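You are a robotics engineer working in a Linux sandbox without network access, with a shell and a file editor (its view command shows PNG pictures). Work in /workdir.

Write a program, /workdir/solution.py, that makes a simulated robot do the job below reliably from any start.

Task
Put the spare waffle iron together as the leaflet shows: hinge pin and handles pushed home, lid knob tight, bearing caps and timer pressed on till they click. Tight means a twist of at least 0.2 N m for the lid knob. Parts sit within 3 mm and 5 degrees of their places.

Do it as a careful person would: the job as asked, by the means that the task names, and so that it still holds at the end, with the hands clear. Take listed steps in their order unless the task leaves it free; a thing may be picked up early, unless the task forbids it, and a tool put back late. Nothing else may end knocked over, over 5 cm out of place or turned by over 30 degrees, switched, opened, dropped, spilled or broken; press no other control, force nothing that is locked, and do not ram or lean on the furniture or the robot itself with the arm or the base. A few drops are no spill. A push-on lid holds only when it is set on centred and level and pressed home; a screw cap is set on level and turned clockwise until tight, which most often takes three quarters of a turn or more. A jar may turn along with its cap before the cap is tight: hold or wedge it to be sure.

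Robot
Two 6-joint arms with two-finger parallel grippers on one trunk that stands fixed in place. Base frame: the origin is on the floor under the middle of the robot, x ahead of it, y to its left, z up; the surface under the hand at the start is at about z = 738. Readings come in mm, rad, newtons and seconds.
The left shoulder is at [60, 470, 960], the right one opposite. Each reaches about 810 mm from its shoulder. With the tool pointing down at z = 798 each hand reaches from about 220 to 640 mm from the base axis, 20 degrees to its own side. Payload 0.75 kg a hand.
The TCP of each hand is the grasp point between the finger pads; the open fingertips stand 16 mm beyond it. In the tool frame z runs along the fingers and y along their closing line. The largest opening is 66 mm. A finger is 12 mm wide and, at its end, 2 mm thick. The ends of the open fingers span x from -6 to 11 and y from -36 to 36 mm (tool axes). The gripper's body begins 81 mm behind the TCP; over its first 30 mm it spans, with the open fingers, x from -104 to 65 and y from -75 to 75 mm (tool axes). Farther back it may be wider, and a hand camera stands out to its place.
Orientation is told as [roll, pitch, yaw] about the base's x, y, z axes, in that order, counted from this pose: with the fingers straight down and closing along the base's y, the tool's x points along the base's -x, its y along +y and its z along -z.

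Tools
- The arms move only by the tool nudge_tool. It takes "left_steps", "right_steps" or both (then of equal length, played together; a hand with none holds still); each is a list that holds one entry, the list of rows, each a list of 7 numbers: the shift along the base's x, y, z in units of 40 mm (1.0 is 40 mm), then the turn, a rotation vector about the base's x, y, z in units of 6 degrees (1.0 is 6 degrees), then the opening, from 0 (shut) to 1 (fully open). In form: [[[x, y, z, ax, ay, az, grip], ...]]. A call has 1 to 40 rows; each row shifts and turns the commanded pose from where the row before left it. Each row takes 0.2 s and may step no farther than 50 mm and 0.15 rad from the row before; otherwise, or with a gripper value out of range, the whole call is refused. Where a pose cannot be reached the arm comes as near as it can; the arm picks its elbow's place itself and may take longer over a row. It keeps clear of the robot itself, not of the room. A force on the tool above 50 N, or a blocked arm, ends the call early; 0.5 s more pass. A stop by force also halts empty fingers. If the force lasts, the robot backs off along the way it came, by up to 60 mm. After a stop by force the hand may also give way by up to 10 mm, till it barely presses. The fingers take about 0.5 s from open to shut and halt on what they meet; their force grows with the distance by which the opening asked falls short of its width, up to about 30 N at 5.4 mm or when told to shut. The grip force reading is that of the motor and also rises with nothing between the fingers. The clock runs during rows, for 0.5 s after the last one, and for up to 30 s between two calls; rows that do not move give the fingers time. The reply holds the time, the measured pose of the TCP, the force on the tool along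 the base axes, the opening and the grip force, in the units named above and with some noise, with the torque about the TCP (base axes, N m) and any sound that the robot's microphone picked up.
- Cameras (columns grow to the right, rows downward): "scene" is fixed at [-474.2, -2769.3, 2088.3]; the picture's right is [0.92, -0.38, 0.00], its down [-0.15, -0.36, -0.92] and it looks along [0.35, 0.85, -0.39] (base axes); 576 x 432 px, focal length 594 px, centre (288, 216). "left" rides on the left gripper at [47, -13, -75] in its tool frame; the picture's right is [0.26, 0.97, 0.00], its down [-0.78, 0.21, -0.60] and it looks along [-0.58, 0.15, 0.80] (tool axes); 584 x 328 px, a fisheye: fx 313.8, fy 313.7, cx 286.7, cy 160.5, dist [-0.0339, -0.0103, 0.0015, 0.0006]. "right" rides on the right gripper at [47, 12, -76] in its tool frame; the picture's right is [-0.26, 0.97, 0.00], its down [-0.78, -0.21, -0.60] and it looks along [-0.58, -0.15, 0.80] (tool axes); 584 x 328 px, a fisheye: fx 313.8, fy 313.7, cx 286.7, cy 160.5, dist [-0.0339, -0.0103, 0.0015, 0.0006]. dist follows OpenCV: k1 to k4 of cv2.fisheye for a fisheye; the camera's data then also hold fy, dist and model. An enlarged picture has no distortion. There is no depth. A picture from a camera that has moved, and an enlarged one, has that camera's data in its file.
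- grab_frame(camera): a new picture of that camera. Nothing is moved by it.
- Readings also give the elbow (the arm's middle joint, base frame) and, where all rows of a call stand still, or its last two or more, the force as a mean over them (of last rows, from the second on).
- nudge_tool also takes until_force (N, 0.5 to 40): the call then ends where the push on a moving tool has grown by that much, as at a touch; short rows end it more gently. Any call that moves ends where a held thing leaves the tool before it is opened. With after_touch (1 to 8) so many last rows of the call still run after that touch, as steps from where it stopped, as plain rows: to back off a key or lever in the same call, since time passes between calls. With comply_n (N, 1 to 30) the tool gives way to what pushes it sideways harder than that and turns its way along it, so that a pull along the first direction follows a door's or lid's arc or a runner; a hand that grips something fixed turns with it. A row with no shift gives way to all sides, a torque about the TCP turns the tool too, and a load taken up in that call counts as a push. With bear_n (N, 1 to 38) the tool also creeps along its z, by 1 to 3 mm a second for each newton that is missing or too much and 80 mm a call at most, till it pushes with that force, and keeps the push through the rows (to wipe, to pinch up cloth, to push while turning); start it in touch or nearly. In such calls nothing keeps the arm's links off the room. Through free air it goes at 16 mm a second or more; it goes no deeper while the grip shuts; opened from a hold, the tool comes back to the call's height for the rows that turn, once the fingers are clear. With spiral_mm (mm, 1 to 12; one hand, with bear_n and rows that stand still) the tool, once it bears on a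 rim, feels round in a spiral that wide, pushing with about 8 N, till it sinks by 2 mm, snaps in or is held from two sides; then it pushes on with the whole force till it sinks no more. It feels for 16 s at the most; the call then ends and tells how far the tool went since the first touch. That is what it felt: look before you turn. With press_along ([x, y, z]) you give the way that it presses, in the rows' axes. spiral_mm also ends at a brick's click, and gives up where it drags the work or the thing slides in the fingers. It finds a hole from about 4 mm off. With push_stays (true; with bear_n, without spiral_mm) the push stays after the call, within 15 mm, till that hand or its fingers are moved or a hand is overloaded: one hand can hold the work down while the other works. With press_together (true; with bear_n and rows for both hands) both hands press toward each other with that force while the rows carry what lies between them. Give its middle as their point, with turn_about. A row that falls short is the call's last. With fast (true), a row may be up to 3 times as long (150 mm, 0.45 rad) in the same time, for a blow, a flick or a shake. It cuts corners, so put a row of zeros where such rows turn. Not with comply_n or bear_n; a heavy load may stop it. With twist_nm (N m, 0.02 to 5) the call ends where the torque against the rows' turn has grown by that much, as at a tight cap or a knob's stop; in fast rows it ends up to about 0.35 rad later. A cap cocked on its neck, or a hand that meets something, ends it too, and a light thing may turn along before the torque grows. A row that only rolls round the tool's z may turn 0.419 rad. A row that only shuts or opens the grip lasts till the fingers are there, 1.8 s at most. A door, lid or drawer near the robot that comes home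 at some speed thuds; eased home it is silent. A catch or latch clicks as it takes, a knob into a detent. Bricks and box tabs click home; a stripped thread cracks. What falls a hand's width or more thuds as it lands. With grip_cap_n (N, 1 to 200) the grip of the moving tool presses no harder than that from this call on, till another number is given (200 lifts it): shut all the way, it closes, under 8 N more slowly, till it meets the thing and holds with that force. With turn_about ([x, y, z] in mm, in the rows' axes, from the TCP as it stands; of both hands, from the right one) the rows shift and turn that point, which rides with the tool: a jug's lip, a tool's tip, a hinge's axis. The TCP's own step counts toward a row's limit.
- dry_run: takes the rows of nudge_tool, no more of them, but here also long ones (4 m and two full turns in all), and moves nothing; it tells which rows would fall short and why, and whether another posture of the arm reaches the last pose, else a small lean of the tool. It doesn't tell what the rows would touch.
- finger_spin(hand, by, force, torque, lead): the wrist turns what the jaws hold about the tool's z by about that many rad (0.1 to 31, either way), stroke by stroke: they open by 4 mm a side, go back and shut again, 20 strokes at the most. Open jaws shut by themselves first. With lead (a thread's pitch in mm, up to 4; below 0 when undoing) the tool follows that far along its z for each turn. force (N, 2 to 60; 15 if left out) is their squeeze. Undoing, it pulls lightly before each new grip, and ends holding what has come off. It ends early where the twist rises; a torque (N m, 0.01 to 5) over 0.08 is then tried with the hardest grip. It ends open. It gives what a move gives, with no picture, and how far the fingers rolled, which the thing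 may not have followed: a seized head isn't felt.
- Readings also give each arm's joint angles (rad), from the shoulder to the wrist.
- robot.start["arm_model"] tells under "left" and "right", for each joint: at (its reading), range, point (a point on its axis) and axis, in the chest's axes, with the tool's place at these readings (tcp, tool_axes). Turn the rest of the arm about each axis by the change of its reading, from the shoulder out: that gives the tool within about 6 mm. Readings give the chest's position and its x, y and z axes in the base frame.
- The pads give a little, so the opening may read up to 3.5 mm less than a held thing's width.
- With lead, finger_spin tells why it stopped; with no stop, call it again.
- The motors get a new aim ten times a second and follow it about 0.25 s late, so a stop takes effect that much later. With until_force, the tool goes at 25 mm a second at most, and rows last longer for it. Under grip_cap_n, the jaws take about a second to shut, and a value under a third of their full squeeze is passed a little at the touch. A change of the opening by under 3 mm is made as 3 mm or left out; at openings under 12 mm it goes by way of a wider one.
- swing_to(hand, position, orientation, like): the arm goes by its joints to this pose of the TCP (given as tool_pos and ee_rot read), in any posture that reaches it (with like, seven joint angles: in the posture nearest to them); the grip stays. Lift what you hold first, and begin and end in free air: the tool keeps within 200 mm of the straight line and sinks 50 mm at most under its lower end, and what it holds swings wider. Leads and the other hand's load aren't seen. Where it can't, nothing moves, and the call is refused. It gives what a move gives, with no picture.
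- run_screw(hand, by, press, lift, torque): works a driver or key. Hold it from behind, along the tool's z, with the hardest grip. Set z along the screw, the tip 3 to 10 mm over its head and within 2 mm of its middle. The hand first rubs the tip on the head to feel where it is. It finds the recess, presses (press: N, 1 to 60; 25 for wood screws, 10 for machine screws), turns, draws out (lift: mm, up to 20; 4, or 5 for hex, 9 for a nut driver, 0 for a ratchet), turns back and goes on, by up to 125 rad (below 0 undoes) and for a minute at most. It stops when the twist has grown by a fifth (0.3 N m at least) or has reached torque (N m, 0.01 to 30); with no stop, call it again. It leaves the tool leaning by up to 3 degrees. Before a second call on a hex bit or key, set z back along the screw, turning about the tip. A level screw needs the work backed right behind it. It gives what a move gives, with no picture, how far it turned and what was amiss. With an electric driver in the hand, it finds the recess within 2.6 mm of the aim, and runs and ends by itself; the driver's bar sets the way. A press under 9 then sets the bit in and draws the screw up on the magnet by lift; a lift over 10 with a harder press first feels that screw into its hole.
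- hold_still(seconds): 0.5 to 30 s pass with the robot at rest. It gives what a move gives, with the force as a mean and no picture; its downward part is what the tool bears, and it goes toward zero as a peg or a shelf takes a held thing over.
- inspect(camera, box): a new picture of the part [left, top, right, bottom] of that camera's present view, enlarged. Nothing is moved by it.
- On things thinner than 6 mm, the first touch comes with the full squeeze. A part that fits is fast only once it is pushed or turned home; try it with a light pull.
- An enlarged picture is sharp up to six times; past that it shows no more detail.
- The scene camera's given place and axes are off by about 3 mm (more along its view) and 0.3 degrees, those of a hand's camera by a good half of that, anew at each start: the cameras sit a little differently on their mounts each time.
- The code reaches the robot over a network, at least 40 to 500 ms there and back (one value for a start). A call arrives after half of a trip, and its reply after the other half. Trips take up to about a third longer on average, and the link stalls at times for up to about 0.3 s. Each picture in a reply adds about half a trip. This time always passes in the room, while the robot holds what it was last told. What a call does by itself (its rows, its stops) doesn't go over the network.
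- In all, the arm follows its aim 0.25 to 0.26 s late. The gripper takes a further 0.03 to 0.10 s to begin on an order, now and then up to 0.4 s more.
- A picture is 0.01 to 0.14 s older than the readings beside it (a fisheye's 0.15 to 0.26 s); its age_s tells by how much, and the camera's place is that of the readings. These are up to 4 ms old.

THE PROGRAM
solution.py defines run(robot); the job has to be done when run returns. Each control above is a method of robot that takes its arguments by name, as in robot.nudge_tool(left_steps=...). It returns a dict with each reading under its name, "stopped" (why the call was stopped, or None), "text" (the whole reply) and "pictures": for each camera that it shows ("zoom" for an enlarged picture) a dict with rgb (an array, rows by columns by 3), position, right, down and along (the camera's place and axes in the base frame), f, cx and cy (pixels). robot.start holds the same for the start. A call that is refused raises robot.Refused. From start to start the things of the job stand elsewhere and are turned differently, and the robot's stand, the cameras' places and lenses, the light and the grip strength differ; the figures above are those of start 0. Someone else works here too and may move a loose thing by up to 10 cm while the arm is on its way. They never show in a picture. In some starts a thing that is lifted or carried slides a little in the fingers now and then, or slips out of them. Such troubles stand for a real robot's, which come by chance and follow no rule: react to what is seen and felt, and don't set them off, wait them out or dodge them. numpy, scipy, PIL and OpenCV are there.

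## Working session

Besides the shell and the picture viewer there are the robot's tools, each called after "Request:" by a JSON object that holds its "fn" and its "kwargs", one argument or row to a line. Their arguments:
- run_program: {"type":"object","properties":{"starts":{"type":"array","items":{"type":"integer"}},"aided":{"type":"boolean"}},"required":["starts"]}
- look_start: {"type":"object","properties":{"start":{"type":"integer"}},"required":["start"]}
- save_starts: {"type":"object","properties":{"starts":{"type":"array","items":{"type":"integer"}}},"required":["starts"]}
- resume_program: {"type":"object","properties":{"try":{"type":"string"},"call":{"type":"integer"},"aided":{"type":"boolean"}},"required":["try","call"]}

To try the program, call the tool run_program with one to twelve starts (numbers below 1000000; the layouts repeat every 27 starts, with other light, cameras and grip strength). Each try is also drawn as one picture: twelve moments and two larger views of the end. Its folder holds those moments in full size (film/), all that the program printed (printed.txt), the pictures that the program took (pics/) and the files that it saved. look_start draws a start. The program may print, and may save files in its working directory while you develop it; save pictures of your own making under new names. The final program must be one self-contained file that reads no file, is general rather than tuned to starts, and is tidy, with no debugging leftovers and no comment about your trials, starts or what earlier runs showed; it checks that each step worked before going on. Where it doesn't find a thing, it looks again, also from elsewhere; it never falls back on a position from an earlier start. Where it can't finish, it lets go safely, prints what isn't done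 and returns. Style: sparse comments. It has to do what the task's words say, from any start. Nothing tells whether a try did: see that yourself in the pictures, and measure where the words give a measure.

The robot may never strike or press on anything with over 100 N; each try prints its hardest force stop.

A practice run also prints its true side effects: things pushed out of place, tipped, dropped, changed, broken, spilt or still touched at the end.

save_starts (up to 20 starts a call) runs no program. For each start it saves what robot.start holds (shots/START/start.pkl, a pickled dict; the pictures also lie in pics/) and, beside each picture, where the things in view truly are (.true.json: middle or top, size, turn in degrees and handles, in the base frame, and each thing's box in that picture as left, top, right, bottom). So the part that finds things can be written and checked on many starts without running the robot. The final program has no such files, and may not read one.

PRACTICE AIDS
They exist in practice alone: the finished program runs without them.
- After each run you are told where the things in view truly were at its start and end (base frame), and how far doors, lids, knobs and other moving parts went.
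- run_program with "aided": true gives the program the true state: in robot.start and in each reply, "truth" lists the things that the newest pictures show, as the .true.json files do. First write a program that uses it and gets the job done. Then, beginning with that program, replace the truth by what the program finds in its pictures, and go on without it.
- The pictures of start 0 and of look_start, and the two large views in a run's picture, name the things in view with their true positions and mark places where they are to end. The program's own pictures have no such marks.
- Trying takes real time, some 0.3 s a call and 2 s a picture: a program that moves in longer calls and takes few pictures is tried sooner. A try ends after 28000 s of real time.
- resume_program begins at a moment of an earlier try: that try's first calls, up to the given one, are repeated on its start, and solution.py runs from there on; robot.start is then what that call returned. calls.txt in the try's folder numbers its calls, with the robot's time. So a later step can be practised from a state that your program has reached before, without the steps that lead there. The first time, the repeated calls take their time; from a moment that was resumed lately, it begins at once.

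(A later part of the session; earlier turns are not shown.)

```bash
cd /workdir; cat src/e_belief.py src/f_arm.py
```

```text
# ---------------------------------------------------------------- what is known, and how well

class Belief:
    """A Kalman filter over the arms' errors, the cameras' mounts and the places of all things."""

    def __init__(self):
        self.P = np.zeros((0, 0))
        self.nodes = []
        self.dice = np.random.RandomState(1)

    def add(self, node, cov):
        node.at = slice(len(self.P), len(self.P) + len(cov))
        self.P = np.pad(self.P, (0, len(cov)))
        self.P[node.at, node.at] = cov
        self.nodes.append(node)

    def fade(self, at, kept, cov):
        self.P[at, :] *= kept
        self.P[:, at] *= kept
        self.P[at, at] += cov

    def relative(self, eye, body):
        """The body's pose in the camera, its slopes against the state, and its covariance."""
        C = inv(eye.pose()) @ body.pose()
        G = body.slopes() - adjoint(inv(C)) @ eye.slopes()
        return C, G, G @ self.P @ G.T + spread(0.1, 0.1, 0.1, 0.05, 0.05, 0.05)

    def take(self, eye, body, fit):
        C, G, S = self.relative(eye, body)
        PG = self.P @ G.T
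        gain = PG @ np.linalg.inv(S)
        dx = gain @ unscrew(inv(C) @ fit.taken)
        goal = C @ screw(G @ dx)
        for _ in range(2):
            for node in self.nodes:
                node.shift(dx[node.at])
            dx = gain @ unscrew(inv(body.pose()) @ eye.pose() @ goal)
        self.P = self.P - PG @ np.linalg.solve(np.eye(6) + fit.H @ S, fit.H) @ PG.T
        self.P = (self.P + self.P.T) / 2


class Body:
    def __init__(self, belief, parent, local, cov, shape=None):
        self.belief, self.parent, self.local, self.shape = belief, parent, local, shape
        belief.add(self, cov)

    def pose(self):
        return self.local if self.parent is None else self.parent.pose() @ self.local

    def slopes(self):
        if self.parent is None:
            G = np.zeros((6, len(self.belief.P)))
        else:
            G = adjoint(inv(self.local)) @ self.parent.slopes()
        G[:, self.at] += np.eye(6)
        return G

    def shift(self, dx):
        self.local = self.local @ screw(dx)

    def put(self, parent, local, cov):
        self.parent, self.local = parent, local
        self.belief.fade(self.at, 0.0, cov)

    def loosen(self, cov):
        self.belief.fade(self.at, 1.0, cov)


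class Fit:
    """The pose C of a shape in a view, from its edges and a prior (C0, S)."""

    def __init__(self, view, shape, C0, S, others=(), start=None):
        self.view, self.shape, self.C0, self.S, self.others = view, shape, C0, S, others
        self.C = C0 if start is None else start
        self.H = np.zeros((6, 6))
        self.match = self.shown = self.strain = 0.0

    def trace(self, most=400):
        return Trace(self.view, self.shape, self.C, self.others, most)

    def guesses(self, dice, count=3):
        """The likeliest poses, by trying many from the prior on the edge maps."""
        t = self.trace(140)
        if len(t.uv) < 12:
            return []
        root = np.linalg.cholesky(self.S)
        P, cam = apply(self.C, t.X), self.view.cam
        flow = np.array([cam.pixels(apply(self.C @ screw(0.01 * e), t.X)) - cam.pixels(P) for e in root.T]) * 100
        reach = np.sqrt(np.mean(((flow * t.normal).sum(2) ** 2).sum(0)))
        if reach < 1.5:
            return [self.C]
        t.weight /= t.weight.sum()

        def scores(z, blur):
            uv = t.uv.astype(np.float32) + np.tensordot(z.astype(np.float32), flow.astype(np.float32), 1) + 0.5
            u, v = (np.clip(uv[..., k], 0, self.view.size[k] - 1).astype(int) for k in (0, 1))
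            return self.view.edge_maps(blur)[t.bin, v, u] @ t.weight - 0.004 * (z * z).sum(1)

        blur = 2 if reach < 5 else 4 if reach < 18 else 7
        z = dice.randn(int(np.clip(60 * reach ** 1.7, 600, 16000)), 6) * 1.3
        z[0] = 0
        score, found = scores(z, blur), []
        across = (flow * t.normal).sum(2)
        metric = (across * t.weight) @ across.T
        jog = np.linalg.cholesky(np.linalg.inv(np.eye(6) + metric / blur ** 2))
        for _ in range(count):
            best = z[score.argmax()]
            score[(((z - best) @ metric) * (z - best)).sum(1) < (1.2 * blur) ** 2] = -9
            for size, fine in ((1.0, blur), (0.6, min(blur, 4)), (0.4, 2), (0.2, 2)):
                near = best + np.vstack([np.zeros(6), dice.randn(300, 6) @ jog.T * size])
                best = near[scores(near, fine).argmax()]
            found.append(self.C @ screw(root @ best))
        return found

    def refine(self):
        stiff = np.linalg.inv(self.S)
        for reach, blurs in ((8, (2.5, 2.0, 1.6, 1.3)), (4, (1.2, 1.0, 1.0))):
            t = self.trace()
            if len(t.uv) < 12:
                self.match = self.shown = 0.0
                return self
            t.search(reach)
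            scale = self.view.cam.f[0] / np.linalg.norm(apply(self.C, t.X), axis=1)
            for blur in blurs:
                d, trust = t.pull(self.C, blur)
                w = trust * t.weight
                w *= min(0.3, 24 / (w.sum() + 1e-9)) / (0.45 ** 2 + (0.22 * scale) ** 2)
                J = t.slopes(self.C)
                self.H = (J.T * w) @ J
                off = unscrew(inv(self.C0) @ self.C)
                self.C = self.C @ screw(np.linalg.solve(self.H + stiff, (J.T * w) @ d - stiff @ off))
        weight = t.weight * np.where(t.outline, 1.0, 0.5)
        self.shown = t.weight.sum()
        self.match = t.pull(self.C, np.maximum(1.0, 0.25 * scale)[:, None])[1] @ weight / weight.sum()
        self.soften(t.X, np.median(scale), stiff)
        return self

    def soften(self, X, scale, stiff):
        """Allows for the errors that all edges of one view share, and for more if the fit is strained."""
        middle = X.mean(0)
        sight = middle - inv(self.C)[:3, 3]
        radius = max(np.sqrt(((X - middle) ** 2).sum(1).mean()), 5.0)
        error = np.hypot(0.15, 0.25 / scale)
        N = np.diag(np.r_[np.full(3, error), np.full(3, error / radius + 0.03 * DEG)] ** 2)
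        N[:3, :3] += np.outer(sight, sight) * (1.3 * error / radius) ** 2
        N = adjoint(pose(middle)) @ N @ adjoint(pose(middle)).T
        H = self.H + 0.01 * stiff
        seen = np.linalg.solve(H, (H + stiff) @ unscrew(inv(self.C0) @ self.C))
        N = N + np.linalg.inv(H)
        self.strain = seen @ np.linalg.solve(N + self.S, seen)
        self.H = np.linalg.inv(N * max(1.0, self.strain / 7))
        self.taken = self.C0 @ screw(np.linalg.solve(self.H + stiff, self.H @ seen))

    def worth(self):
        return self.match - 0.004 * self.strain

    def best(self, dice, count=3):
        fits = [Fit(self.view, self.shape, self.C0, self.S, self.others, C).refine()
                for C in self.guesses(dice, count)]
        return max(fits, key=Fit.worth, default=self)


# ---------------------------------------------------------------- the arms

PLAY = vec(0.2, 1.7, 0.5, 0.3, 0.3, 0.35) * DEG
GIVE = vec(0.88, 0.23, 0.23, 0.85, 0.9, 2.0) * DEG
SAG = vec(0, 0.65, 0.6, 0, 0, 0)
Q_MID = vec(0.5, 0.3, 1.5, 0, 1.2, 0)
DRIFT = spread(0.45, 0.45, 0.45, 0.08, 0.08, 0.08)
FINGER = np.array([(-1.6, 0, 16), (8.5, 0, 16), (8.5, 1.3, 16), (-1.6, 1.3, 16), (18, 5, -34), (18, 25, -34),
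                   (-29, 7, -60), (-29, 25, -60), (18, 7, -60), (18, 25, -60)])
KNUCKLE = np.array([(21 + 11 * np.cos(a), y, 11 * np.sin(a) - 46) for a in np.arange(12) * np.pi / 6 for y in (5, 26)]
                   + [(x, y, -66) for x in (-28, 24) for y in (6, 30)])


def corners(x, y, z):
    return np.array([(a, b, c) for a in x for b in y for c in z], float)


def crust(points, step):
    """Points all over the convex hull of some corners."""
    found = []
    for a, b, c in points[ConvexHull(points).simplices]:
        n = int(1.5 * np.linalg.norm([b - a, c - a, c - b], axis=1).max() / step) + 1
        i, j = np.nonzero(np.add.outer(np.arange(n + 1), np.arange(n + 1)) <= n)
        found.append(a + np.outer(i / n, b - a) + np.outer(j / n, c - a))
    return thinned(np.vstack(found), step)


JAW = [FINGER, KNUCKLE, corners((-26, 22), (5, 40), (-95, -64))]
PALM = [corners((-30, 25), pm(63), (-102, -74)), corners(pm(28), pm(32), (-220, -100)),
        corners((-112, -58), pm(22), (-137, -92)), corners((-60, -28), pm(20), (-137, -105)),
        corners((25, 66), pm(26), (-102, -64))]
JAW_POINTS = np.vstack([crust(FINGER, 3.0)[crust(FINGER, 3.0)[:, 2] > -15]] + [crust(P, 9.0) for P in JAW])
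PALM_POINTS = np.vstack([crust(P, 18.0) for P in PALM])
JAW_SOLIDS, PALM_SOLIDS = [hull(P) for P in JAW], [hull(P) for P in PALM]


def hand_points(width):
    jaw = JAW_POINTS + EY * width / 2
    return np.vstack([jaw, jaw * (1, -1, 1), PALM_POINTS])


def hand_shape(width):
    s = Shape(1)
    for body in PALM_SOLIDS:
        s.solid(body)
    for body in JAW_SOLIDS:
        for k in BOTH:
            s.solid(Convex(body.n * (1, k, 1), body.d + body.n[:, 1] * width / 2))
    return s


def finger_edges(width):
    s = Shape(1.5)
    for k in BOTH:
        back, front, outer, heel, brow = [(x, k * (y + width / 2), z) for x, y, z in (
            (-1.62, -0.13, 16), (8.45, -0.13, 16), (8.45, 1.14, 16), (-23.5, 5.94, -45), (15.65, 18.96, -22))]
        s.line(front, back, (0, -k, 0), EZ, weight=3)
        s.line(back, heel, (0, -k, 0), (-1, 0, 0.15))
        s.line(outer, brow, (0, k, 0.4), (1, 0, 0.25))
    return s.done()


def read_pose(reply, hand):
    roll, pitch, yaw = reply[hand + "_ee_rot"]
    return pose(reply[hand + "_tool_pos"], rz(yaw) @ ry(pitch) @ rx(roll) @ DOWN)


class Arm:
    """One arm: where its tool truly is, and the rows that bring it somewhere in spite of play and sag."""

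    def __init__(self, hand, start, belief):
        self.hand, self.belief = hand, belief
        self.errors = np.zeros(36)
        deviation = np.r_[vec(1.5, 0.6, 0.6, 3.5, 2.5, 4) * DEG, np.full(6, 0.25 * DEG),
                          vec(0, 0.03, 0.08, 0.3, 0.3, 0) * DEG, 5, 5, 5, np.full(3, 0.35 * DEG),
                          0.8, 0.8, 0.8, np.full(3, 0.1 * DEG), np.sqrt(np.diag(DRIFT))]
        belief.add(self, np.diag(deviation ** 2))
        self.held = self.hold = self.touching = self.q = None
        self.borne, self.borne_at = 0.0, np.zeros(3)
        self.grip, self.bias, self.side, self.pushing = 1.0, np.zeros(6), np.zeros(6), np.zeros(3)
        self.note(start)
        self.lose_track()
        self.given_mount = inv(read_pose(start, hand)) @ Camera(start["pictures"][hand]).T
        self.lens = Camera(start["pictures"][hand])
        self.eye = Body(belief, self, self.given_mount, spread(1.8, 1.8, 1.8, 0.17, 0.17, 0.17))
        self.fingers = Body(belief, self, np.eye(4), np.zeros((6, 6)))

    def note(self, reply):
        q = np.delete(np.array(reply[self.hand + "_joint angles"], float), 2)
        finer = joints_for(self.hand, read_pose(reply, self.hand))
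        if finer is not None and np.abs(finer - q).max() < 0.004:
            q = finer
        if self.q is not None:
            far, turned = gap(forward(self.hand, q), forward(self.hand, self.q))
            kept = np.exp(-far / 200 - turned / 1.5)
            self.errors[30:] *= kept
            self.belief.fade(slice(self.at.stop - 6, self.at.stop), kept, (1 - kept ** 2) * DRIFT)
        self.q = self.last = q
        self.width = reply[self.hand + "_gripper_width"]
        self.force = np.array(reply.get(self.hand + "_mean force", reply[self.hand + "_contact_force"]))

    def load(self, q):
        return weight_torques(self.hand, q) + torques(self.hand, q, -EZ * self.borne, self.borne_at)

    def _offsets(self, q):
        e = self.errors
        return e[:6] + e[6:12] * (q - Q_MID) + e[12:18] * self.load(q)

    def _ends(self):
        S = pose(shoulder(self.hand))
        return S @ screw(self.errors[18:24]) @ inv(S), screw(self.errors[24:30] + self.errors[30:])

    def pose(self, q=None):
        q = self.q if q is None else q
        base, tool = self._ends()
        return base @ forward(self.hand, q + self._offsets(q)) @ tool

    def joints(self, T, margin=0.05):
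        """The readings at which the tool truly is at T, or None."""
        base, tool = self._ends()
        q = joints_for(self.hand, inv(base) @ T @ inv(tool))
        if q is None:
            return None
        q = q - self._offsets(q - self.errors[:6])
        inside = np.all(q > Q_LOW + margin) and np.all(q < Q_HIGH - margin)
        return q if inside and q[2] > 0.3 + margin and q[4] > 0.15 + margin else None

    def slopes(self):
        axes, points, T = arm_axes(self.hand, self.q + self._offsets(self.q))
        J = np.vstack([(np.cross(axes, T[:3, 3] - points) @ T[:3, :3]).T, (axes @ T[:3, :3]).T])
        G = np.zeros((6, len(self.belief.P)))
        G[:, self.at] = np.hstack([J, J * (self.q - Q_MID), J * self.load(self.q),
                                   adjoint(inv(T) @ pose(shoulder(self.hand))), np.eye(6), np.eye(6)])
        return G

    def shift(self, dx):
        self.errors = self.errors + dx

    def sag(self, q):
        return GIVE * (self.load(q) - (1 - SAG) * weight_torques(self.hand, q))

    def rows(self, path, push=None):
        """Rows for a list of joint readings; push is a force that the tool is to exert at the end."""
        rows = []
        for k, q in enumerate(path):
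            self.side = np.clip(self.side + (q - self.last) / (0.04 * DEG + 0.04 * PLAY), -1, 1)
            self.aim = q - self.sag(q) - self.bias + self.side * PLAY / 2
            if push is not None:
                self.aim = self.aim + GIVE * torques(self.hand, q, push[k])
            rows += self.rows_to(forward(self.hand, self.aim))
            self.last = q
        return rows

    def rows_to(self, T):
        shift = T[:3, 3] - self.command[:3, 3]
        turn = rotvec(T[:3, :3] @ self.command[:3, :3].T)
        n = int(max(np.linalg.norm(shift) / 48, np.linalg.norm(turn) / 0.145)) + 1
        self.command = T
        return [[*map(float, shift / 40 / n), *map(float, turn / (6 * DEG) / n), self.grip]] * n

    def still(self, count):
        return [[0.0] * 6 + [self.grip]] * count

    def learn(self):
        """After a move through free air: correct the sag by where the joints came to rest."""
        off = self.q - self.aim - self.sag(self.q) - self.bias
        sliding = np.abs(self.side) > 0.9
        beyond = off - np.clip(off, -PLAY / 2, PLAY / 2)
        self.bias += np.where(sliding, 0.5 * (off + self.side * PLAY / 2 + beyond), beyond)
        self.side = np.clip(-(self.q - self.aim - self.sag(self.q) - self.bias) / (PLAY / 2), -1, 1)

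    def lose_track(self):
        """After a stop or a seeking move the robot's own aim lies about where the arm is."""
        self.side[:] = 0
        self.aim = self.q - self.sag(self.q) - self.bias
        self.command, self.in_step = forward(self.hand, self.aim), False

    def limbs(self, q=None):
        elbow, wrist, _ = arm_points(self.hand, self.q if q is None else q)
        return np.vstack([np.linspace(shoulder(self.hand), elbow, 6)[2:], np.linspace(elbow, wrist, 9)[1:]])

    def mask(self, view):
        covered = np.zeros(view.free.shape, np.uint8)
        back = inv(self.eye.local)
        for k in BOTH:
            for piece in (FINGER, KNUCKLE):
                P = apply(back, (piece + EY * self.width / 2) * (1, k, 1))
                P = P[P[:, 2] > 1]
                rim = P[ConvexHull(P[:, :2] / P[:, 2:]).vertices]
                rim = np.concatenate([np.linspace(rim[i - 1], rim[i], 8) for i in range(len(rim))])
                cv2.fillPoly(covered, [np.clip(view.cam.pixels(rim), -9000, 9000).round().astype(np.int32)], 1)
        grow = 2 * int(1.5 + view.cam.f[0] / 300) + 1
        view.free = (cv2.dilate(covered, np.ones((grow, grow))) == 0) & (view.rgb.max(2) > 0)
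```

```bash
cd /workdir; cat src/g_find.py src/h_world.py
```

```text
# ---------------------------------------------------------------- finding parts on the table

RED, BLUE, DARK, GREEN, PLAIN = range(5)
UPRIGHT = np.eye(4)


def colours(view):
    """How much each pixel is red, blue, dark, green, or none of these."""
    if not hasattr(view, "colours"):
        rgb = cv2.GaussianBlur(view.rgb.astype(np.float32), (0, 0), 1.0)
        light = rgb.mean(2)
        r, g, b = np.moveaxis(rgb + 8, 2, 0)
        bright = np.percentile(light[view.free], 85) if view.free.any() else 200
        red, blue, green = (np.clip(v, 0, 1) for v in (
            ((r - g) / r - 0.25) / 0.12, ((b - r) / b - 0.25) / 0.15, ((g - r) / g - 0.12) / 0.1 * (g > b)))
        vivid = np.maximum(red, blue)
        dark = np.clip((0.68 - light / bright) / 0.15, 0, 1) * (1 - vivid)
        view.colours = np.array([red, blue, dark, green, (1 - vivid) * (1 - dark)], np.float32)
    return view.colours


def paint(kind, P):
    """The colour of points on a part, or -1 where it tells nothing."""
    x, y, z = P.T
    if kind is FRAME:
        return np.where((abs(x - 140) < 20) & (abs(y + 72) < 18), RED, DARK)
    if kind is LID:
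        return np.where(z > 44, DARK, -1)
    if kind is PIN:
        return np.where(y < -17, RED, np.where(y > -5, PLAIN, -1))
    if kind is TIMER:
        top = np.where((abs(x) < 16) & (abs(y - 6.5) < 6), GREEN, np.where(np.hypot(x, y + 9.4) < 3.5, RED, -1))
        return np.where(z > 18, np.where((abs(x) > 8) & (y < -4), PLAIN, top), PLAIN)
    return np.full(len(P), {BLOCK: BLUE, HANDLE: RED, CAP: DARK, KNOB: DARK, EARED: DARK, BOSSED: DARK}.get(kind, -1))


def some(rows, most):
    return rows[np.random.RandomState(0).permutation(len(rows))[:most]]


def tint(view, kind, C):
    """How well the colours in a view agree with a part at C; None if they tell nothing."""
    P = some(kind.skin, 1500)
    uv = view.cam.pixels(apply(C, P))
    shown = view.inside(uv) & ~kind.shape.hides(P, inv(C)[:3, 3], -1.5)
    colour, (u, v) = paint(kind, P)[shown], uv[shown].round().astype(int).T
    agree = [min(1.0, colours(view)[c, v, u][colour == c].mean() * (3 if c == GREEN else 1))
             for c in np.unique(colour) if c >= 0 and (colour == c).sum() > 3]
    return np.mean(agree) if agree else None


class Stencil:
    """What a part that rests in a given way shows from above: rows of x, y, level, direction or colour, weight."""

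    def __init__(self, kind, rest):
        s, above = kind.shape, apply(inv(rest), (0, 0, 5000))
        X, seen, outline = s.facing(above)
        P, D = apply(rest, X), s.D @ rest[:3, :3].T
        keep = seen & (np.abs(D[:, 2]) < 0.3) & ~s.hides(X, above)
        keep &= (np.maximum(s.A @ rest[2, :3], s.B @ rest[2, :3]) > 0.5) & (P[:, 2] > 3)
        level = lambda z: np.round(z / 6) * 6
        edges = np.c_[P[:, :2], level(P[:, 2]), np.arctan2(D[:, 1], D[:, 0]), 1.0 + outline]
        self.edges = some(edges[keep], 110)
        self.edges[:, 4] /= self.edges[:, 4].sum()
        P, colour = apply(rest, kind.skin), paint(kind, kind.skin)
        keep = (colour >= 0) & ~s.hides(kind.skin, above, -0.8)
        groups = [some(np.c_[P[:, :2], level(P[:, 2]), colour][keep & (colour == c)], 16) for c in set(colour[keep])]
        self.spots = np.vstack([np.zeros((0, 5))] + [np.c_[g, np.full(len(g), 0.6 / len(g) / len(groups))]
                                                     for g in groups])
        self.reach = np.linalg.norm(self.edges[:, :2], axis=1).max()


class Sweep:
    """Slides a stencil over a view that is laid out on the table, within a rectangle of it."""

    def __init__(self, view, C, stencil, low, high, free):
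        self.view, self.C, self.stencil, self.free = view, C, stencil, free
        self.cell = np.clip(stencil.reach / 28, 1.5, 4.0)
        self.pad = int(stencil.reach / self.cell) + 6
        self.count = np.maximum(((high - low) / self.cell).astype(int), 1)
        self.origin = low - self.pad * self.cell
        self.grid = np.moveaxis(np.indices(self.count + 2 * self.pad), 0, -1) * self.cell + self.origin
        scale = view.cam.f[0] / np.linalg.norm(apply(C, (*(low + high) / 2, 0)))
        self.blur = 2 if scale * self.cell < 2.8 else 4 if scale * self.cell < 5.5 else 7
        self.levels, self.layers = {}, {}

    def layer(self, z, direction=None, colour=None):
        if z not in self.levels:
            P = apply(self.C, np.dstack([self.grid, np.full(self.grid.shape[:2], z)]))
            uv = self.view.cam.pixels(P)
            ok = self.view.inside(uv) & (P[..., 2] > 30)
            u, v = np.moveaxis(np.where(ok[..., None], uv + 0.5, 0).astype(int), -1, 0)
            self.levels[z] = u, v, (ok & self.free[v, u]).astype(np.float32), np.gradient(uv, axis=(0, 1))
        u, v, ok, (along_x, along_y) = self.levels[z]
        key = z, direction, colour
        if key not in self.layers:
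            if colour is None:
                t = along_x * np.cos(direction * np.pi / 16) + along_y * np.sin(direction * np.pi / 16)
                k = np.round(np.arctan2(t[..., 0], -t[..., 1]) / np.pi * BINS).astype(int) % BINS
                self.layers[key] = self.view.edge_maps(self.blur)[k, v, u] * ok
            else:
                self.layers[key] = (colours(self.view)[colour, v, u] - 0.5) * ok
        return self.layers[key], ok

    def scores(self, yaw, first, count):
        total, shown = np.zeros((2, *count), np.float32)
        R = rz(yaw)[:2, :2] / self.cell
        for rows in (self.stencil.edges, self.stencil.spots):
            places = np.round(rows[:, :2] @ R.T).astype(int) + self.pad + first
            for (i, j), (z, what, weight) in zip(places.tolist(), rows[:, 2:].tolist()):
                if rows is self.stencil.edges:
                    layer, ok = self.layer(z, direction=round((what + yaw) / np.pi * 16) % 16)
                    shown += weight * ok[i:i + count[0], j:j + count[1]]
                else:
                    layer, ok = self.layer(z, colour=int(what))
                total += weight * layer[i:i + count[0], j:j + count[1]]
        return total / np.maximum(shown, 0.75) - (shown < 0.45)

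    def places(self, turns, most):
        """The likeliest places, each as its score and a few poses."""
        step = self.cell / self.stencil.reach
        yaws = np.arange(0, 2 * np.pi / turns, max(2 * step, 6 * DEG)) if turns else np.zeros(1)
        stack = np.array([self.scores(yaw, 0, self.count) for yaw in yaws])
        best, found = stack.max(0), []
        while len(found) < most and best.max() > 0.12:
            at = np.array(np.unravel_index(best.argmax(), best.shape))
            by_yaw, poses = stack[(slice(None), *(slice(max(a - 2, 0), a + 3) for a in at))].max((1, 2)), []
            for _ in range(2 if turns else 1):
                coarse = yaws[by_yaw.argmax()]
                by_yaw[np.abs(wrap(yaws - coarse, 2 * np.pi / max(turns, 1))) < 0.5] = -9
                fine = coarse + (np.arange(-3, 4) * 1.5 * DEG if turns else np.zeros(1))
                near = np.array([self.scores(yaw, at - 3, (7, 7)) for yaw in fine])
                k, i, j = np.unravel_index(near.argmax(), near.shape)
                poses.append((near.max(), flat(*self.grid[tuple(at + self.pad - 3 + (i, j))], 0, fine[k])))
            top = max(score for score, _ in poses)
            found.append((top, [T for score, T in poses if score > 0.7 * top]))
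            best[np.linalg.norm(np.moveaxis(np.indices(best.shape), 0, -1) - at, axis=2) * self.cell < 28] = -9
        return found


# ---------------------------------------------------------------- moving and looking

class Trouble(Exception):
    """A step that did not work."""


class Part(Body):
    def __init__(self, belief, kind, parent, local, cov):
        super().__init__(belief, parent, local, cov, kind.shape)
        self.kind, self.fitted = kind, False

    def centre(self):
        return apply(self.pose(), self.shape.middle)

    def rides_on(self, body):
        return self.parent is body or (isinstance(self.parent, Part) and self.parent.rides_on(body))


class Room:
    """What one arm and its load have to keep clear of."""

    def __init__(self, world, arm, partner=True, without=None):
        self.arm, self.floor, self.partner = arm, world.table.local[2, 3], partner
        other = world.other(arm)
        things = [apply(p.pose(), p.kind.skin) for p in world.parts if not p.rides_on(arm) and p is not without]
        self.things = cKDTree(np.vstack([world.leaflet] + things), balanced_tree=False)
        self.other_hand = cKDTree(apply(other.pose(), hand_points(other.width)))
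        self.other_limbs = cKDTree(other.limbs())

    def from_partner(self, q, P=None):
        P, limbs = apply(self.arm.pose(q), hand_points(66))[::3] if P is None else P, self.arm.limbs(q)
        return min(nearest(self.other_hand, P, 65).min() - 25, nearest(self.other_limbs, P, 110).min() - 70,
                   nearest(self.other_hand, limbs, 110).min() - 70, nearest(self.other_limbs, limbs, 150).min() - 110)

    def clearance(self, q, width, load=None):
        """How far the arm at q stays from everything, up to 40 mm; load is points in the tool's axes."""
        P = hand_points(width)
        slack = np.clip(-0.12 * (P[:, 2] + 15), 0, 9)
        if load is not None:
            P, slack = np.vstack([P, load]), np.r_[slack, np.zeros(len(load))]
        P = apply(self.arm.pose(q), P)
        return min(self.from_partner(q, P[::3]) if self.partner else 40, (nearest(self.things, P, 50) - slack).min(),
                   nearest(self.things, self.arm.limbs(q), 90).min() - 50, (P[:, 2] - slack).min() - self.floor, 40)


def nearest(tree, points, most):
    return tree.query(points, distance_upper_bound=most)[0]


class Rig:
    """The robot with what it knows of the table."""

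    def __init__(self, robot):
        self.robot, self.belief = robot, Belief()
        self.left, self.right = self.arms = [Arm(hand, robot.start, self.belief) for hand in SIDE]
        self.table = Body(self.belief, None, flat(0, 0, 740), spread(0, 0, 7, 0, 0, 0))
        self.parts, self.leaflet, self.clicks = [], np.zeros((1, 3)), 0

    def other(self, arm):
        return self.right if arm is self.left else self.left

    def note(self, reply):
        for arm in self.arms:
            arm.note(reply)
        self.reply = reply
        self.clicks += "snap" in reply.get("heard", "") or "click" in reply.get("heard", "")
        return reply

    def send(self, plans, **how):
        """Plays rows for one or both arms; False if they were cut short."""
        count = max(len(rows) for rows in plans.values())
        for first in range(0, count, 40):
            steps = {arm.hand + "_steps": [(rows + arm.still(count - len(rows)))[first:first + 40]]
                     for arm, rows in plans.items()}
            reply = self.note(self.robot.nudge_tool(**steps, **how))
            short = bool(reply["stopped"]) or any("out of reach" in key for key in reply)
            if short or "bear_n" in how or "comply_n" in how:
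                for arm in plans:
                    arm.lose_track()
            if short:
                return False
        return True

    def get_in_step(self, arm):
        """Rows count from the robot's own aim; a swing on the spot makes that known again."""
        if not arm.in_step:
            T = arm.command
            try:
                self.note(self.robot.swing_to(
                    hand=arm.hand, position=T[:3, 3].tolist(), like=np.insert(arm.q, 2, 0).tolist(),
                    orientation=Rotation.from_matrix(T[:3, :3] @ DOWN).as_euler("xyz").tolist()))
                arm.in_step = True
            except self.robot.Refused:
                pass

    def set_grip(self, arm, width):
        arm.grip = float(np.clip(width / 66, 0, 1))
        self.send({arm: arm.still(4)})

    def line(self, arm, A, B, step):
        far, turned = gap(A, B)
        n = int(max(far / step, turned * 300 / step)) + 1
        path = [arm.joints(blend(A, B, (k + 1) / n), 0.0) for k in range(n)]
        return None if any(q is None for q in path) else path

    def glide(self, arm, T, step=12.0, **how):
        """A straight move of the tool."""
        path = self.line(arm, arm.pose(), T, step)
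        if path is None:
            raise Trouble(f"the {arm.hand} hand does not reach")
        self.get_in_step(arm)
        free = self.send({arm: arm.rows(path) + arm.still(2)}, **how)
        if free and arm.touching is None:
            arm.learn()
        return free

    def settle(self, arm, goal, within=0.8, tries=4):
        """Repeats small moves till the tool is at the pose that goal() gives."""
        for _ in range(tries):
            far, turned = gap(arm.pose(), goal())
            if far < within and turned < within * DEG:
                break
            self.glide(arm, goal(), 6.0)

    def load_of(self, arm):
        carried = [apply(inv(arm.pose()) @ p.pose(), p.kind.coarse) for p in self.parts if p.rides_on(arm)]
        return thinned(np.vstack(carried), 12.0) if carried else None

    def raised(self, arm, q, height):
        """A pose above q, drawn in towards the shoulder as far as it has to be."""
        T = shifted(arm.pose(q), height * EZ)
        inward = unit((shoulder(arm.hand) - T[:3, 3]) * (1, 1, 0))
        return next((B for B in (shifted(T, inward * d) for d in range(0, 200, 20))
                     if arm.joints(B) is not None), None)

    def route(self, arm, q, room):
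        """Legs of a way to q: straight up, across by the joints, straight down."""
        load, step = self.load_of(arm), 34.0 if arm.held is None else 24.0
        width = max(arm.width, 66 * arm.grip)
        ends = [(arm.pose(e)[:3, 3], min(room.clearance(e, width, load), 18) - 2) for e in (arm.q, q)]
        best = -99, None
        for up, down in sorted(((a, b) for a in (0, 50, 110, 180, 260) for b in (0, 50, 110, 180, 260)), key=sum):
            A, B = self.raised(arm, arm.q, up), self.raised(arm, q, down)
            if A is None or B is None:
                continue
            a, b = arm.joints(A), arm.joints(B)
            n = int(max(np.abs(b - a) * (650, 650, 500, 300, 300, 270)) / step) + 1
            legs = [self.line(arm, arm.pose(), A, 0.7 * step) if up else [], list(np.linspace(a, b, n + 1)[1:]),
                    self.line(arm, B, arm.pose(q), 0.7 * step) if down else []]
            if any(leg is None for leg in legs):
                continue
            worst = 0
            for p in sum(legs, []):
                need = min([18] + [c + 0.12 * np.linalg.norm(arm.pose(p)[:3, 3] - at) for at, c in ends])
                worst = min(worst, room.clearance(p, width, load) - need)
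                if worst < best[0]:
                    break
            if worst > best[0]:
                best = worst, legs
            if worst == 0:
                break
        return best[1] if best[0] > -7 else None

    def travel(self, arm, T):
        q = arm.joints(T)
        legs = None if q is None else self.route(arm, q, Room(self, arm))
        if legs is None:
            raise Trouble(f"no free way for the {arm.hand} hand")
        self.get_in_step(arm)
        rows = sum((arm.rows(leg) + arm.still(2) for leg in legs if leg), [])
        if not self.send({arm: rows}):
            raise Trouble(f"the {arm.hand} hand was stopped on its way")
        arm.learn()

    def viewpoints(self, arm, target, distance, steepness, pixel=(290, 115)):
        """Reachable tool poses that show the target from the given steepness, the handiest first."""
        ray = arm.eye.local[:3, :3] @ arm.lens.T[:3, :3].T @ arm.lens.rays(pixel)
        side = unit(np.cross(ray, EX))
        M = np.array([ray, side, np.cross(ray, side)])
        outward, found = np.arctan2(*(target - shoulder(arm.hand))[1::-1]), []
        for elevation in steepness:
            for bearing in outward + np.arange(-90, 91, 15) * DEG:
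                for roll in (0, -0.5, 0.5):
                    R = rz(bearing) @ ry(elevation * DEG) @ rx(roll) @ M
                    T = pose(target - R @ (ray * distance + arm.eye.local[:3, 3]), R)
                    q = arm.joints(T, 0.12)
                    if q is not None:
                        found.append((abs(q[3]) + 0.5 * abs(q[5]) + 0.015 * abs(elevation - steepness[0]), T))
        return [T for _, T in sorted(found, key=lambda f: f[0])]

    def go_to_any(self, arm, poses):
        room = Room(self, arm)
        for T in poses:
            if room.clearance(arm.joints(T), 66, self.load_of(arm)) > 25:
                try:
                    self.travel(arm, T)
                    return True
                except Trouble:
                    pass
        return False

    def picture(self, arm, at=None, size=None):
        """A view of the hand's camera; if a point is given, enlarged to so many mm around it."""
        if at is None:
            pic = self.robot.grab_frame(camera=arm.hand)["pictures"][arm.hand]
        else:
            P, limit = apply(inv(arm.eye.pose()), at), vec(*arm.lens.rgb.shape[1::-1])
            half = np.clip(size / 2 * arm.lens.f[0] / np.linalg.norm(P), 45, limit[1] / 2)
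            middle = np.clip(arm.lens.pixels(P), half, limit - half)
            box = np.r_[middle - half, middle + half].astype(int).tolist()
            pic = self.robot.inspect(camera=arm.hand, box=box)["pictures"]["zoom"]
        view = View(pic)
        view.arm = arm
        arm.mask(view)
        return view

    def in_the_way(self, view, part):
        back, other = inv(view.arm.eye.pose()), self.other(view.arm)
        sight = unit(apply(back, part.centre()))
        near = [(p.shape, back @ p.pose()) for p in self.parts if p is not part and np.linalg.norm(
            np.cross(sight, apply(back, p.centre()))) < p.shape.size + part.shape.size]
        return near + [(hand_shape(other.width), back @ other.pose())]

    def measure(self, view, part, least=0.42):
        """Fits a part to a view and takes that in; None if the view does not show enough of it."""
        C, _, S = self.belief.relative(view.arm.eye, part)
        fit = Fit(view, part.shape, C, S, self.in_the_way(view, part))
        if fit.trace().weight.sum() < 14:
            return None
        fit = fit.best(self.belief.dice)
        good = fit.shown > 12 and fit.match > least and fit.strain < 35
        if good:
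            self.belief.take(view.arm.eye, part, fit)
        self.record(view, part, fit, good)
        return good

    def record(self, view, part, fit, good):
        pass

    def measure_all(self, view, first=None, within=420):
        eye = view.arm.eye.pose()[:3, 3]
        parts = [p for p in self.parts if p is first or np.linalg.norm(p.centre() - eye) < within]
        return {p: self.measure(view, p) for p in sorted(parts, key=lambda p: (p is not first, -p.shape.size))}

    def calibrate_mount(self, arm):
        for width in (40, 66):
            self.set_grip(arm, width)
            view = self.picture(arm, arm.pose()[:3, 3], 95)
            view.free = view.rgb.max(2) > 0
            C, _, S = self.belief.relative(arm.eye, arm.fingers)
            fit = Fit(view, finger_edges(arm.width), C, S).best(self.belief.dice)
            if fit.match > 0.45:
                self.belief.take(arm.eye, arm.fingers, fit)
            self.record(view, arm.fingers, fit, fit.match > 0.45)
```

```bash
cd /workdir; cat src/i_hands.py
```

```text
# ---------------------------------------------------------------- taking hold and putting down

PAD, TIP = vec(3, 0, 9), vec(3.4, 0, 16)
STRENGTH = 11.5
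SMALL = (BLOCK, CAP, HANDLE, PIN, KNOB, TIMER)


class Grip:
    """A pose of the tool in a part's axes; slant: the part turns so far as the fingers shut."""

    def __init__(self, point, closing, approach, width, cost, play=8.0, slant=0.0, sway=1.0):
        R = np.array([np.cross(closing, approach), closing, approach]).T
        self.shut = pose(point - R @ PAD, R)
        self.T = pose(point - rz(slant) @ R @ PAD, rz(slant) @ R)
        self.width, self.cost, self.slant, self.sway = width, cost, slant, sway
        self.opening = min(66.0, width + 2 * play)


def grips_at(point, closing, width, cost=0.0, lean=50, **how):
    closing = unit(closing)
    return [Grip(vec(*point), k * closing, rot(closing * a) @ -EZ, width, cost, **how)
            for a in np.arange(-lean, min(lean + 1, 180), 10) * DEG for k in BOTH]


def around(step):
    return [vec(np.cos(a), np.sin(a), 0) for a in np.arange(0, 360, step) * DEG]


def every_grip(kind):
    if kind is PAN:
        return [g for k in BOTH for g in
                grips_at((0, k * 88.5, 24), EY, 3) + grips_at((k * 99, 0, 11.5), EX, 2, 0.3)
                + grips_at((k * 99, 25, 11.5), EX, 2, 0.6) + grips_at((k * 99, -25, 11.5), EX, 2, 0.6)]
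    if kind is HOUSING:
        return [g for u in around(15) if u[0] > 0.6 and abs(u[1]) > 0.3
                for g in grips_at(92.2 * u + 15 * EZ, u, 5.5, 0.5 * abs(u[1]), 20, sway=4)]
    if kind is EARED:
        return [g for u in around(10) if abs(u[0]) > 0.3 for g in grips_at(84 * u + 26 * EZ, u, 6, play=6, sway=1.5)]
    if kind is BOSSED:
        return [g for u in around(15)[:12] for g in grips_at((0, 0, 26), u, 22, play=10)]
    if kind is LID:
        return grips_at((48, 0, 43), EY, 22.6, lean=30)
    if kind is BLOCK:
        return grips_at((0, 0, 27), EY, 38, lean=180) + grips_at((0, 0, 23), EX, 24, 0.25, 180)
    if kind is CAP:
        return grips_at((0, 0, 22), EY, 49, lean=180, play=7) + grips_at((0, 0, 33), EX, 31, 0.8, 180)
    if kind is PIN:
        return grips_at((0, -32, 11), EX, 20, lean=180)
    if kind is KNOB:
        return [g for u in around(30)[:6] for g in grips_at((0, 0, 14), u, 30, lean=180)]
    if kind is TIMER:
        return grips_at((0, 0, 13), EY, 36, lean=180) + grips_at((0, 0, 13), EX, 48, 0.3, 180, play=7)
    return grips_at((10, 0, 11), EY, 24, lean=180)


def askew_grips(kind):
    """Rough grips on a long part that is too far off to be met squarely."""
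    if kind not in (HANDLE, PIN):
        return []
    point, closing, width = ((0, 0, 11), EY, 24) if kind is HANDLE else ((0, -30, 11), EX, 20)
    return [g for slant in (-48, -35, -20, 20, 35, 48)
            for g in grips_at(point, closing, width, 0.5 + abs(slant) / 40, play=21, slant=slant * DEG, sway=4)]


def alike(kind, T):
    """All poses in which a part looks as at T."""
    turns = kind.turns or 24
    return [T @ flat(0, 0, 0, 2 * np.pi * k / turns) for k in range(turns)]


def seen_from(T, cov):
    """A covariance given at the pose T of a body's axes, in the body's own axes."""
    return adjoint(T) @ cov @ adjoint(T).T


def lying(local, shift, turn):
    return seen_from(pose(R=local[:3, :3].T), spread(shift, shift, 0.15, 0.05, 0.05, turn))


class Hands(Rig):
    def effort(self, arm, q, weight):
        return weight_torques(arm.hand, q)[1] + torques(arm.hand, q, -EZ * weight)[1]

    def stance(self, arm, T, weight=0.0):
        """How awkward a pose of the tool is; infinite if it is out of reach."""
        q = arm.joints(T) if T[2, 2] < -0.1 else None
        if q is None:
            return np.inf
        return (0.7 * np.arccos(max(-1.0, min(1.0, -T[2, 2]))) + 0.2 * abs(q[3]) + 0.08 * abs(q[5])
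                + 1.5 * max(0, 0.95 - q[2]) + 2 * max(0, 0.55 - q[4])
                + 2 * max(0, self.effort(arm, q, weight) - STRENGTH))

    def choose(self, arms, part, grips, places, way=45 * EZ):
        """The handiest (cost, arm, grip, place) to bring a part to one of the (cost, pose) places, or None."""
        rooms, best = {}, (np.inf,)

        def free(arm, grip, at, without=None):
            if (arm, without) not in rooms:
                rooms[arm, without] = Room(self, arm, False, without)
            return rooms[arm, without].clearance(arm.joints(at), grip.opening) > 1.0

        picks = []
        for arm in arms:
            for grip in grips:
                T = part.pose() @ grip.T
                cost = grip.cost + self.stance(arm, T)
                if cost < np.inf and arm.joints(T @ pose(-55 * EZ)) is not None:
                    picks.append((cost, arm, grip))
        for first, arm, grip in sorted(picks, key=lambda p: p[0]):
            if first >= best[0] or not free(arm, grip, part.pose() @ grip.T):
                continue
            ends = []
            for extra, place in places:
                if first + extra < best[0]:
                    T = place @ grip.shut
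                    cost = first + extra + max(self.stance(arm, B, part.kind.weight) for B in (T, shifted(T, way)))
                    ends.append((cost, place))
            for cost, place in sorted(ends, key=lambda e: e[0])[:6]:
                if cost < best[0] and free(arm, grip, place @ grip.shut, part):
                    best = cost, arm, grip, place
        return best if len(best) > 1 else None

    def make_way(self, arm, T):
        """Brings the tool to T, with the other arm out of the way if need be."""
        try:
            if Room(self, arm).from_partner(arm.joints(T)) < 30:
                raise Trouble("the other hand is there")
            self.travel(arm, T)
        except Trouble:
            self.rest(self.other(arm))
            self.travel(arm, T)

    def rest(self, arm):
        T = pose((280, 480 * SIDE[arm.hand], 1030), DOWN)
        if arm.touching is None and gap(arm.pose(), T)[0] > 40:
            self.travel(arm, T)

    def sight(self, arm, part):
        """Measures a part that is about to be taken, and what lies around it."""
        part.loosen(lying(part.local, 2.5, 2.5))
        if not self.measure_all(self.picture(arm), first=part)[part]:
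            raise Trouble(f"the {part.kind.name} is not where it was")

    def reach_for(self, arm, part, grip):
        at = lambda back: part.pose() @ grip.T @ pose(-back * EZ)
        self.make_way(arm, at(55))
        self.sight(arm, part)
        arm.grip = grip.opening / 66
        self.glide(arm, at(30), 6)
        self.settle(arm, lambda: at(26), 1.5, 3)
        self.glide(arm, at(5), 6)
        arm.touching = part
        self.advance(arm, lambda: at(0), at(0)[:3, 2], 0.0, near=1.0)

    def grasp(self, arm, part, grip):
        self.set_grip(arm, 0)
        if not -5 < arm.width - grip.width < 4:
            self.draw_back(arm, grip.opening)
            raise Trouble(f"the fingers missed the {part.kind.name}")
        off = inv(part.pose() @ grip.T @ pose(PAD)) @ arm.pose() @ pose(PAD)
        off = pose(off[:3, 3] * (1, 0, 1), ry(rotvec(off[:3, :3])[1]))
        part.put(arm, pose(PAD) @ inv(grip.shut @ pose(PAD) @ off), np.zeros((6, 6)))
        arm.held, arm.hold = part, grip
        self.doubt_hold(arm, grip.sway)

    def doubt_hold(self, arm, much):
        part = arm.held
        part.loosen(seen_from(inv(part.local) @ pose(PAD), spread(0.8, 0.25, 0.8, 0.8, 1.5, 0.6) * much ** 2))

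    def lift(self, arm, height=30):
        """Lifts what the hand holds; if it is too far off for the shoulder, slides it nearer first."""
        part = arm.held
        inward = unit((shoulder(arm.hand) - arm.pose()[:3, 3]) * (1, 1, 0))
        for _ in range(8):
            if self.effort(arm, arm.q, part.kind.weight) < STRENGTH:
                break
            self.glide(arm, shifted(arm.pose(), 15 * inward), 5)
        arm.borne, arm.borne_at, arm.touching = part.kind.weight, apply(part.local, part.kind.centre), None
        self.glide(arm, self.raised(arm, arm.q, height), 6)

    def check_hold(self, arm, view, much=1.0):
        part = arm.held
        if arm.width < arm.hold.width - 6:
            raise Trouble(f"the {part.kind.name} slipped out")
        self.doubt_hold(arm, much)
        return self.measure(view, part)

    def take(self, arm, part, grip):
        self.reach_for(arm, part, grip)
        self.grasp(arm, part, grip)
        self.lift(arm)
        self.check_hold(arm, self.picture(arm), grip.sway)

    def advance(self, arm, goal, way, most, firm=0.0, near=0.5, step=4.0):
        """Moves along way till goal() is near and holds against firm newtons, or pushing with most is in vain.

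        Returns how far off the goal still is.
        """
        left = lambda: (goal()[:3, 3] - arm.pose()[:3, 3]) @ way
        force = was = stalls = 0
        for _ in range(40):
            before = left()
            if before < near and (was >= firm or before < -4):
                break
            lead = np.clip(before + 0.3, 0.5, 2.0 if force else step)
            path = self.line(arm, arm.pose(), shifted(goal(), (lead - before) * way), 2.0)
            if path is None:
                break
            path += [path[-1]] * int(abs(force - was) / 3)
            push = np.outer(np.linspace(was, force, len(path) + 1)[1:], way)
            if not self.send({arm: arm.rows(path, push) + arm.still(1)}):
                self.get_in_step(arm)
                break
            was = force
            self.advanced(arm, goal, way, force)
            stalls = stalls + 1 if before - left() < 0.35 * lead else 0
            if stalls and force >= most + 4:
                break
            if stalls or left() < near:
                force = min(most + 4, force + 2 + 0.35 * force)
        arm.pushing = was * way
        return left()

    def advanced(self, arm, goal, way, force):
        pass

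    def relax(self, *arms):
        """Stops pushing, and stays where the tool is."""
        count = 1 + int(max(np.linalg.norm(arm.pushing) for arm in arms) / 4)
        fading, plans = np.linspace(1, 0, count + 1)[1:], {}
        for arm in arms:
            arm.side[:] = 0
            plans[arm] = arm.rows([arm.q] * count, np.outer(fading, arm.pushing)) + arm.still(1)
            arm.pushing = np.zeros(3)
        self.send(plans)

    def let_go(self, arm, base, local, cov):
        part = arm.held
        arm.borne = 0.0
        self.relax(arm)
        part.put(base, local, cov)
        arm.held = None
        self.draw_back(arm, arm.hold.opening)

    def draw_back(self, arm, opening):
        self.set_grip(arm, opening)
        self.glide(arm, arm.pose() @ pose(-30 * EZ), 5)
        arm.touching, arm.grip = None, 1.0
        self.glide(arm, arm.pose() @ pose(-25 * EZ), 8)

    def set_down(self, arm, local):
        """Puts the held part on the table and measures where it lies."""
        part = arm.held
        at = lambda up: shifted(self.table.pose() @ local, up * EZ) @ inv(part.local)
        self.make_way(arm, at(30))
        self.check_hold(arm, self.picture(arm), 1.5)
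        self.glide(arm, at(8), 6)
        arm.touching = self.table
        self.advance(arm, lambda: at(0), -EZ, 2.0, 2.0)
        lies = inv(self.table.pose()) @ part.pose() @ inv(local)
        local = flat(*lies[:2, 3], 0, yaw_of(lies)) @ local
        local[:2, 3] = part.pose()[:2, 3]
        self.let_go(arm, self.table, local, lying(local, 2.0, 2.0))
        self.sight(arm, part)
```

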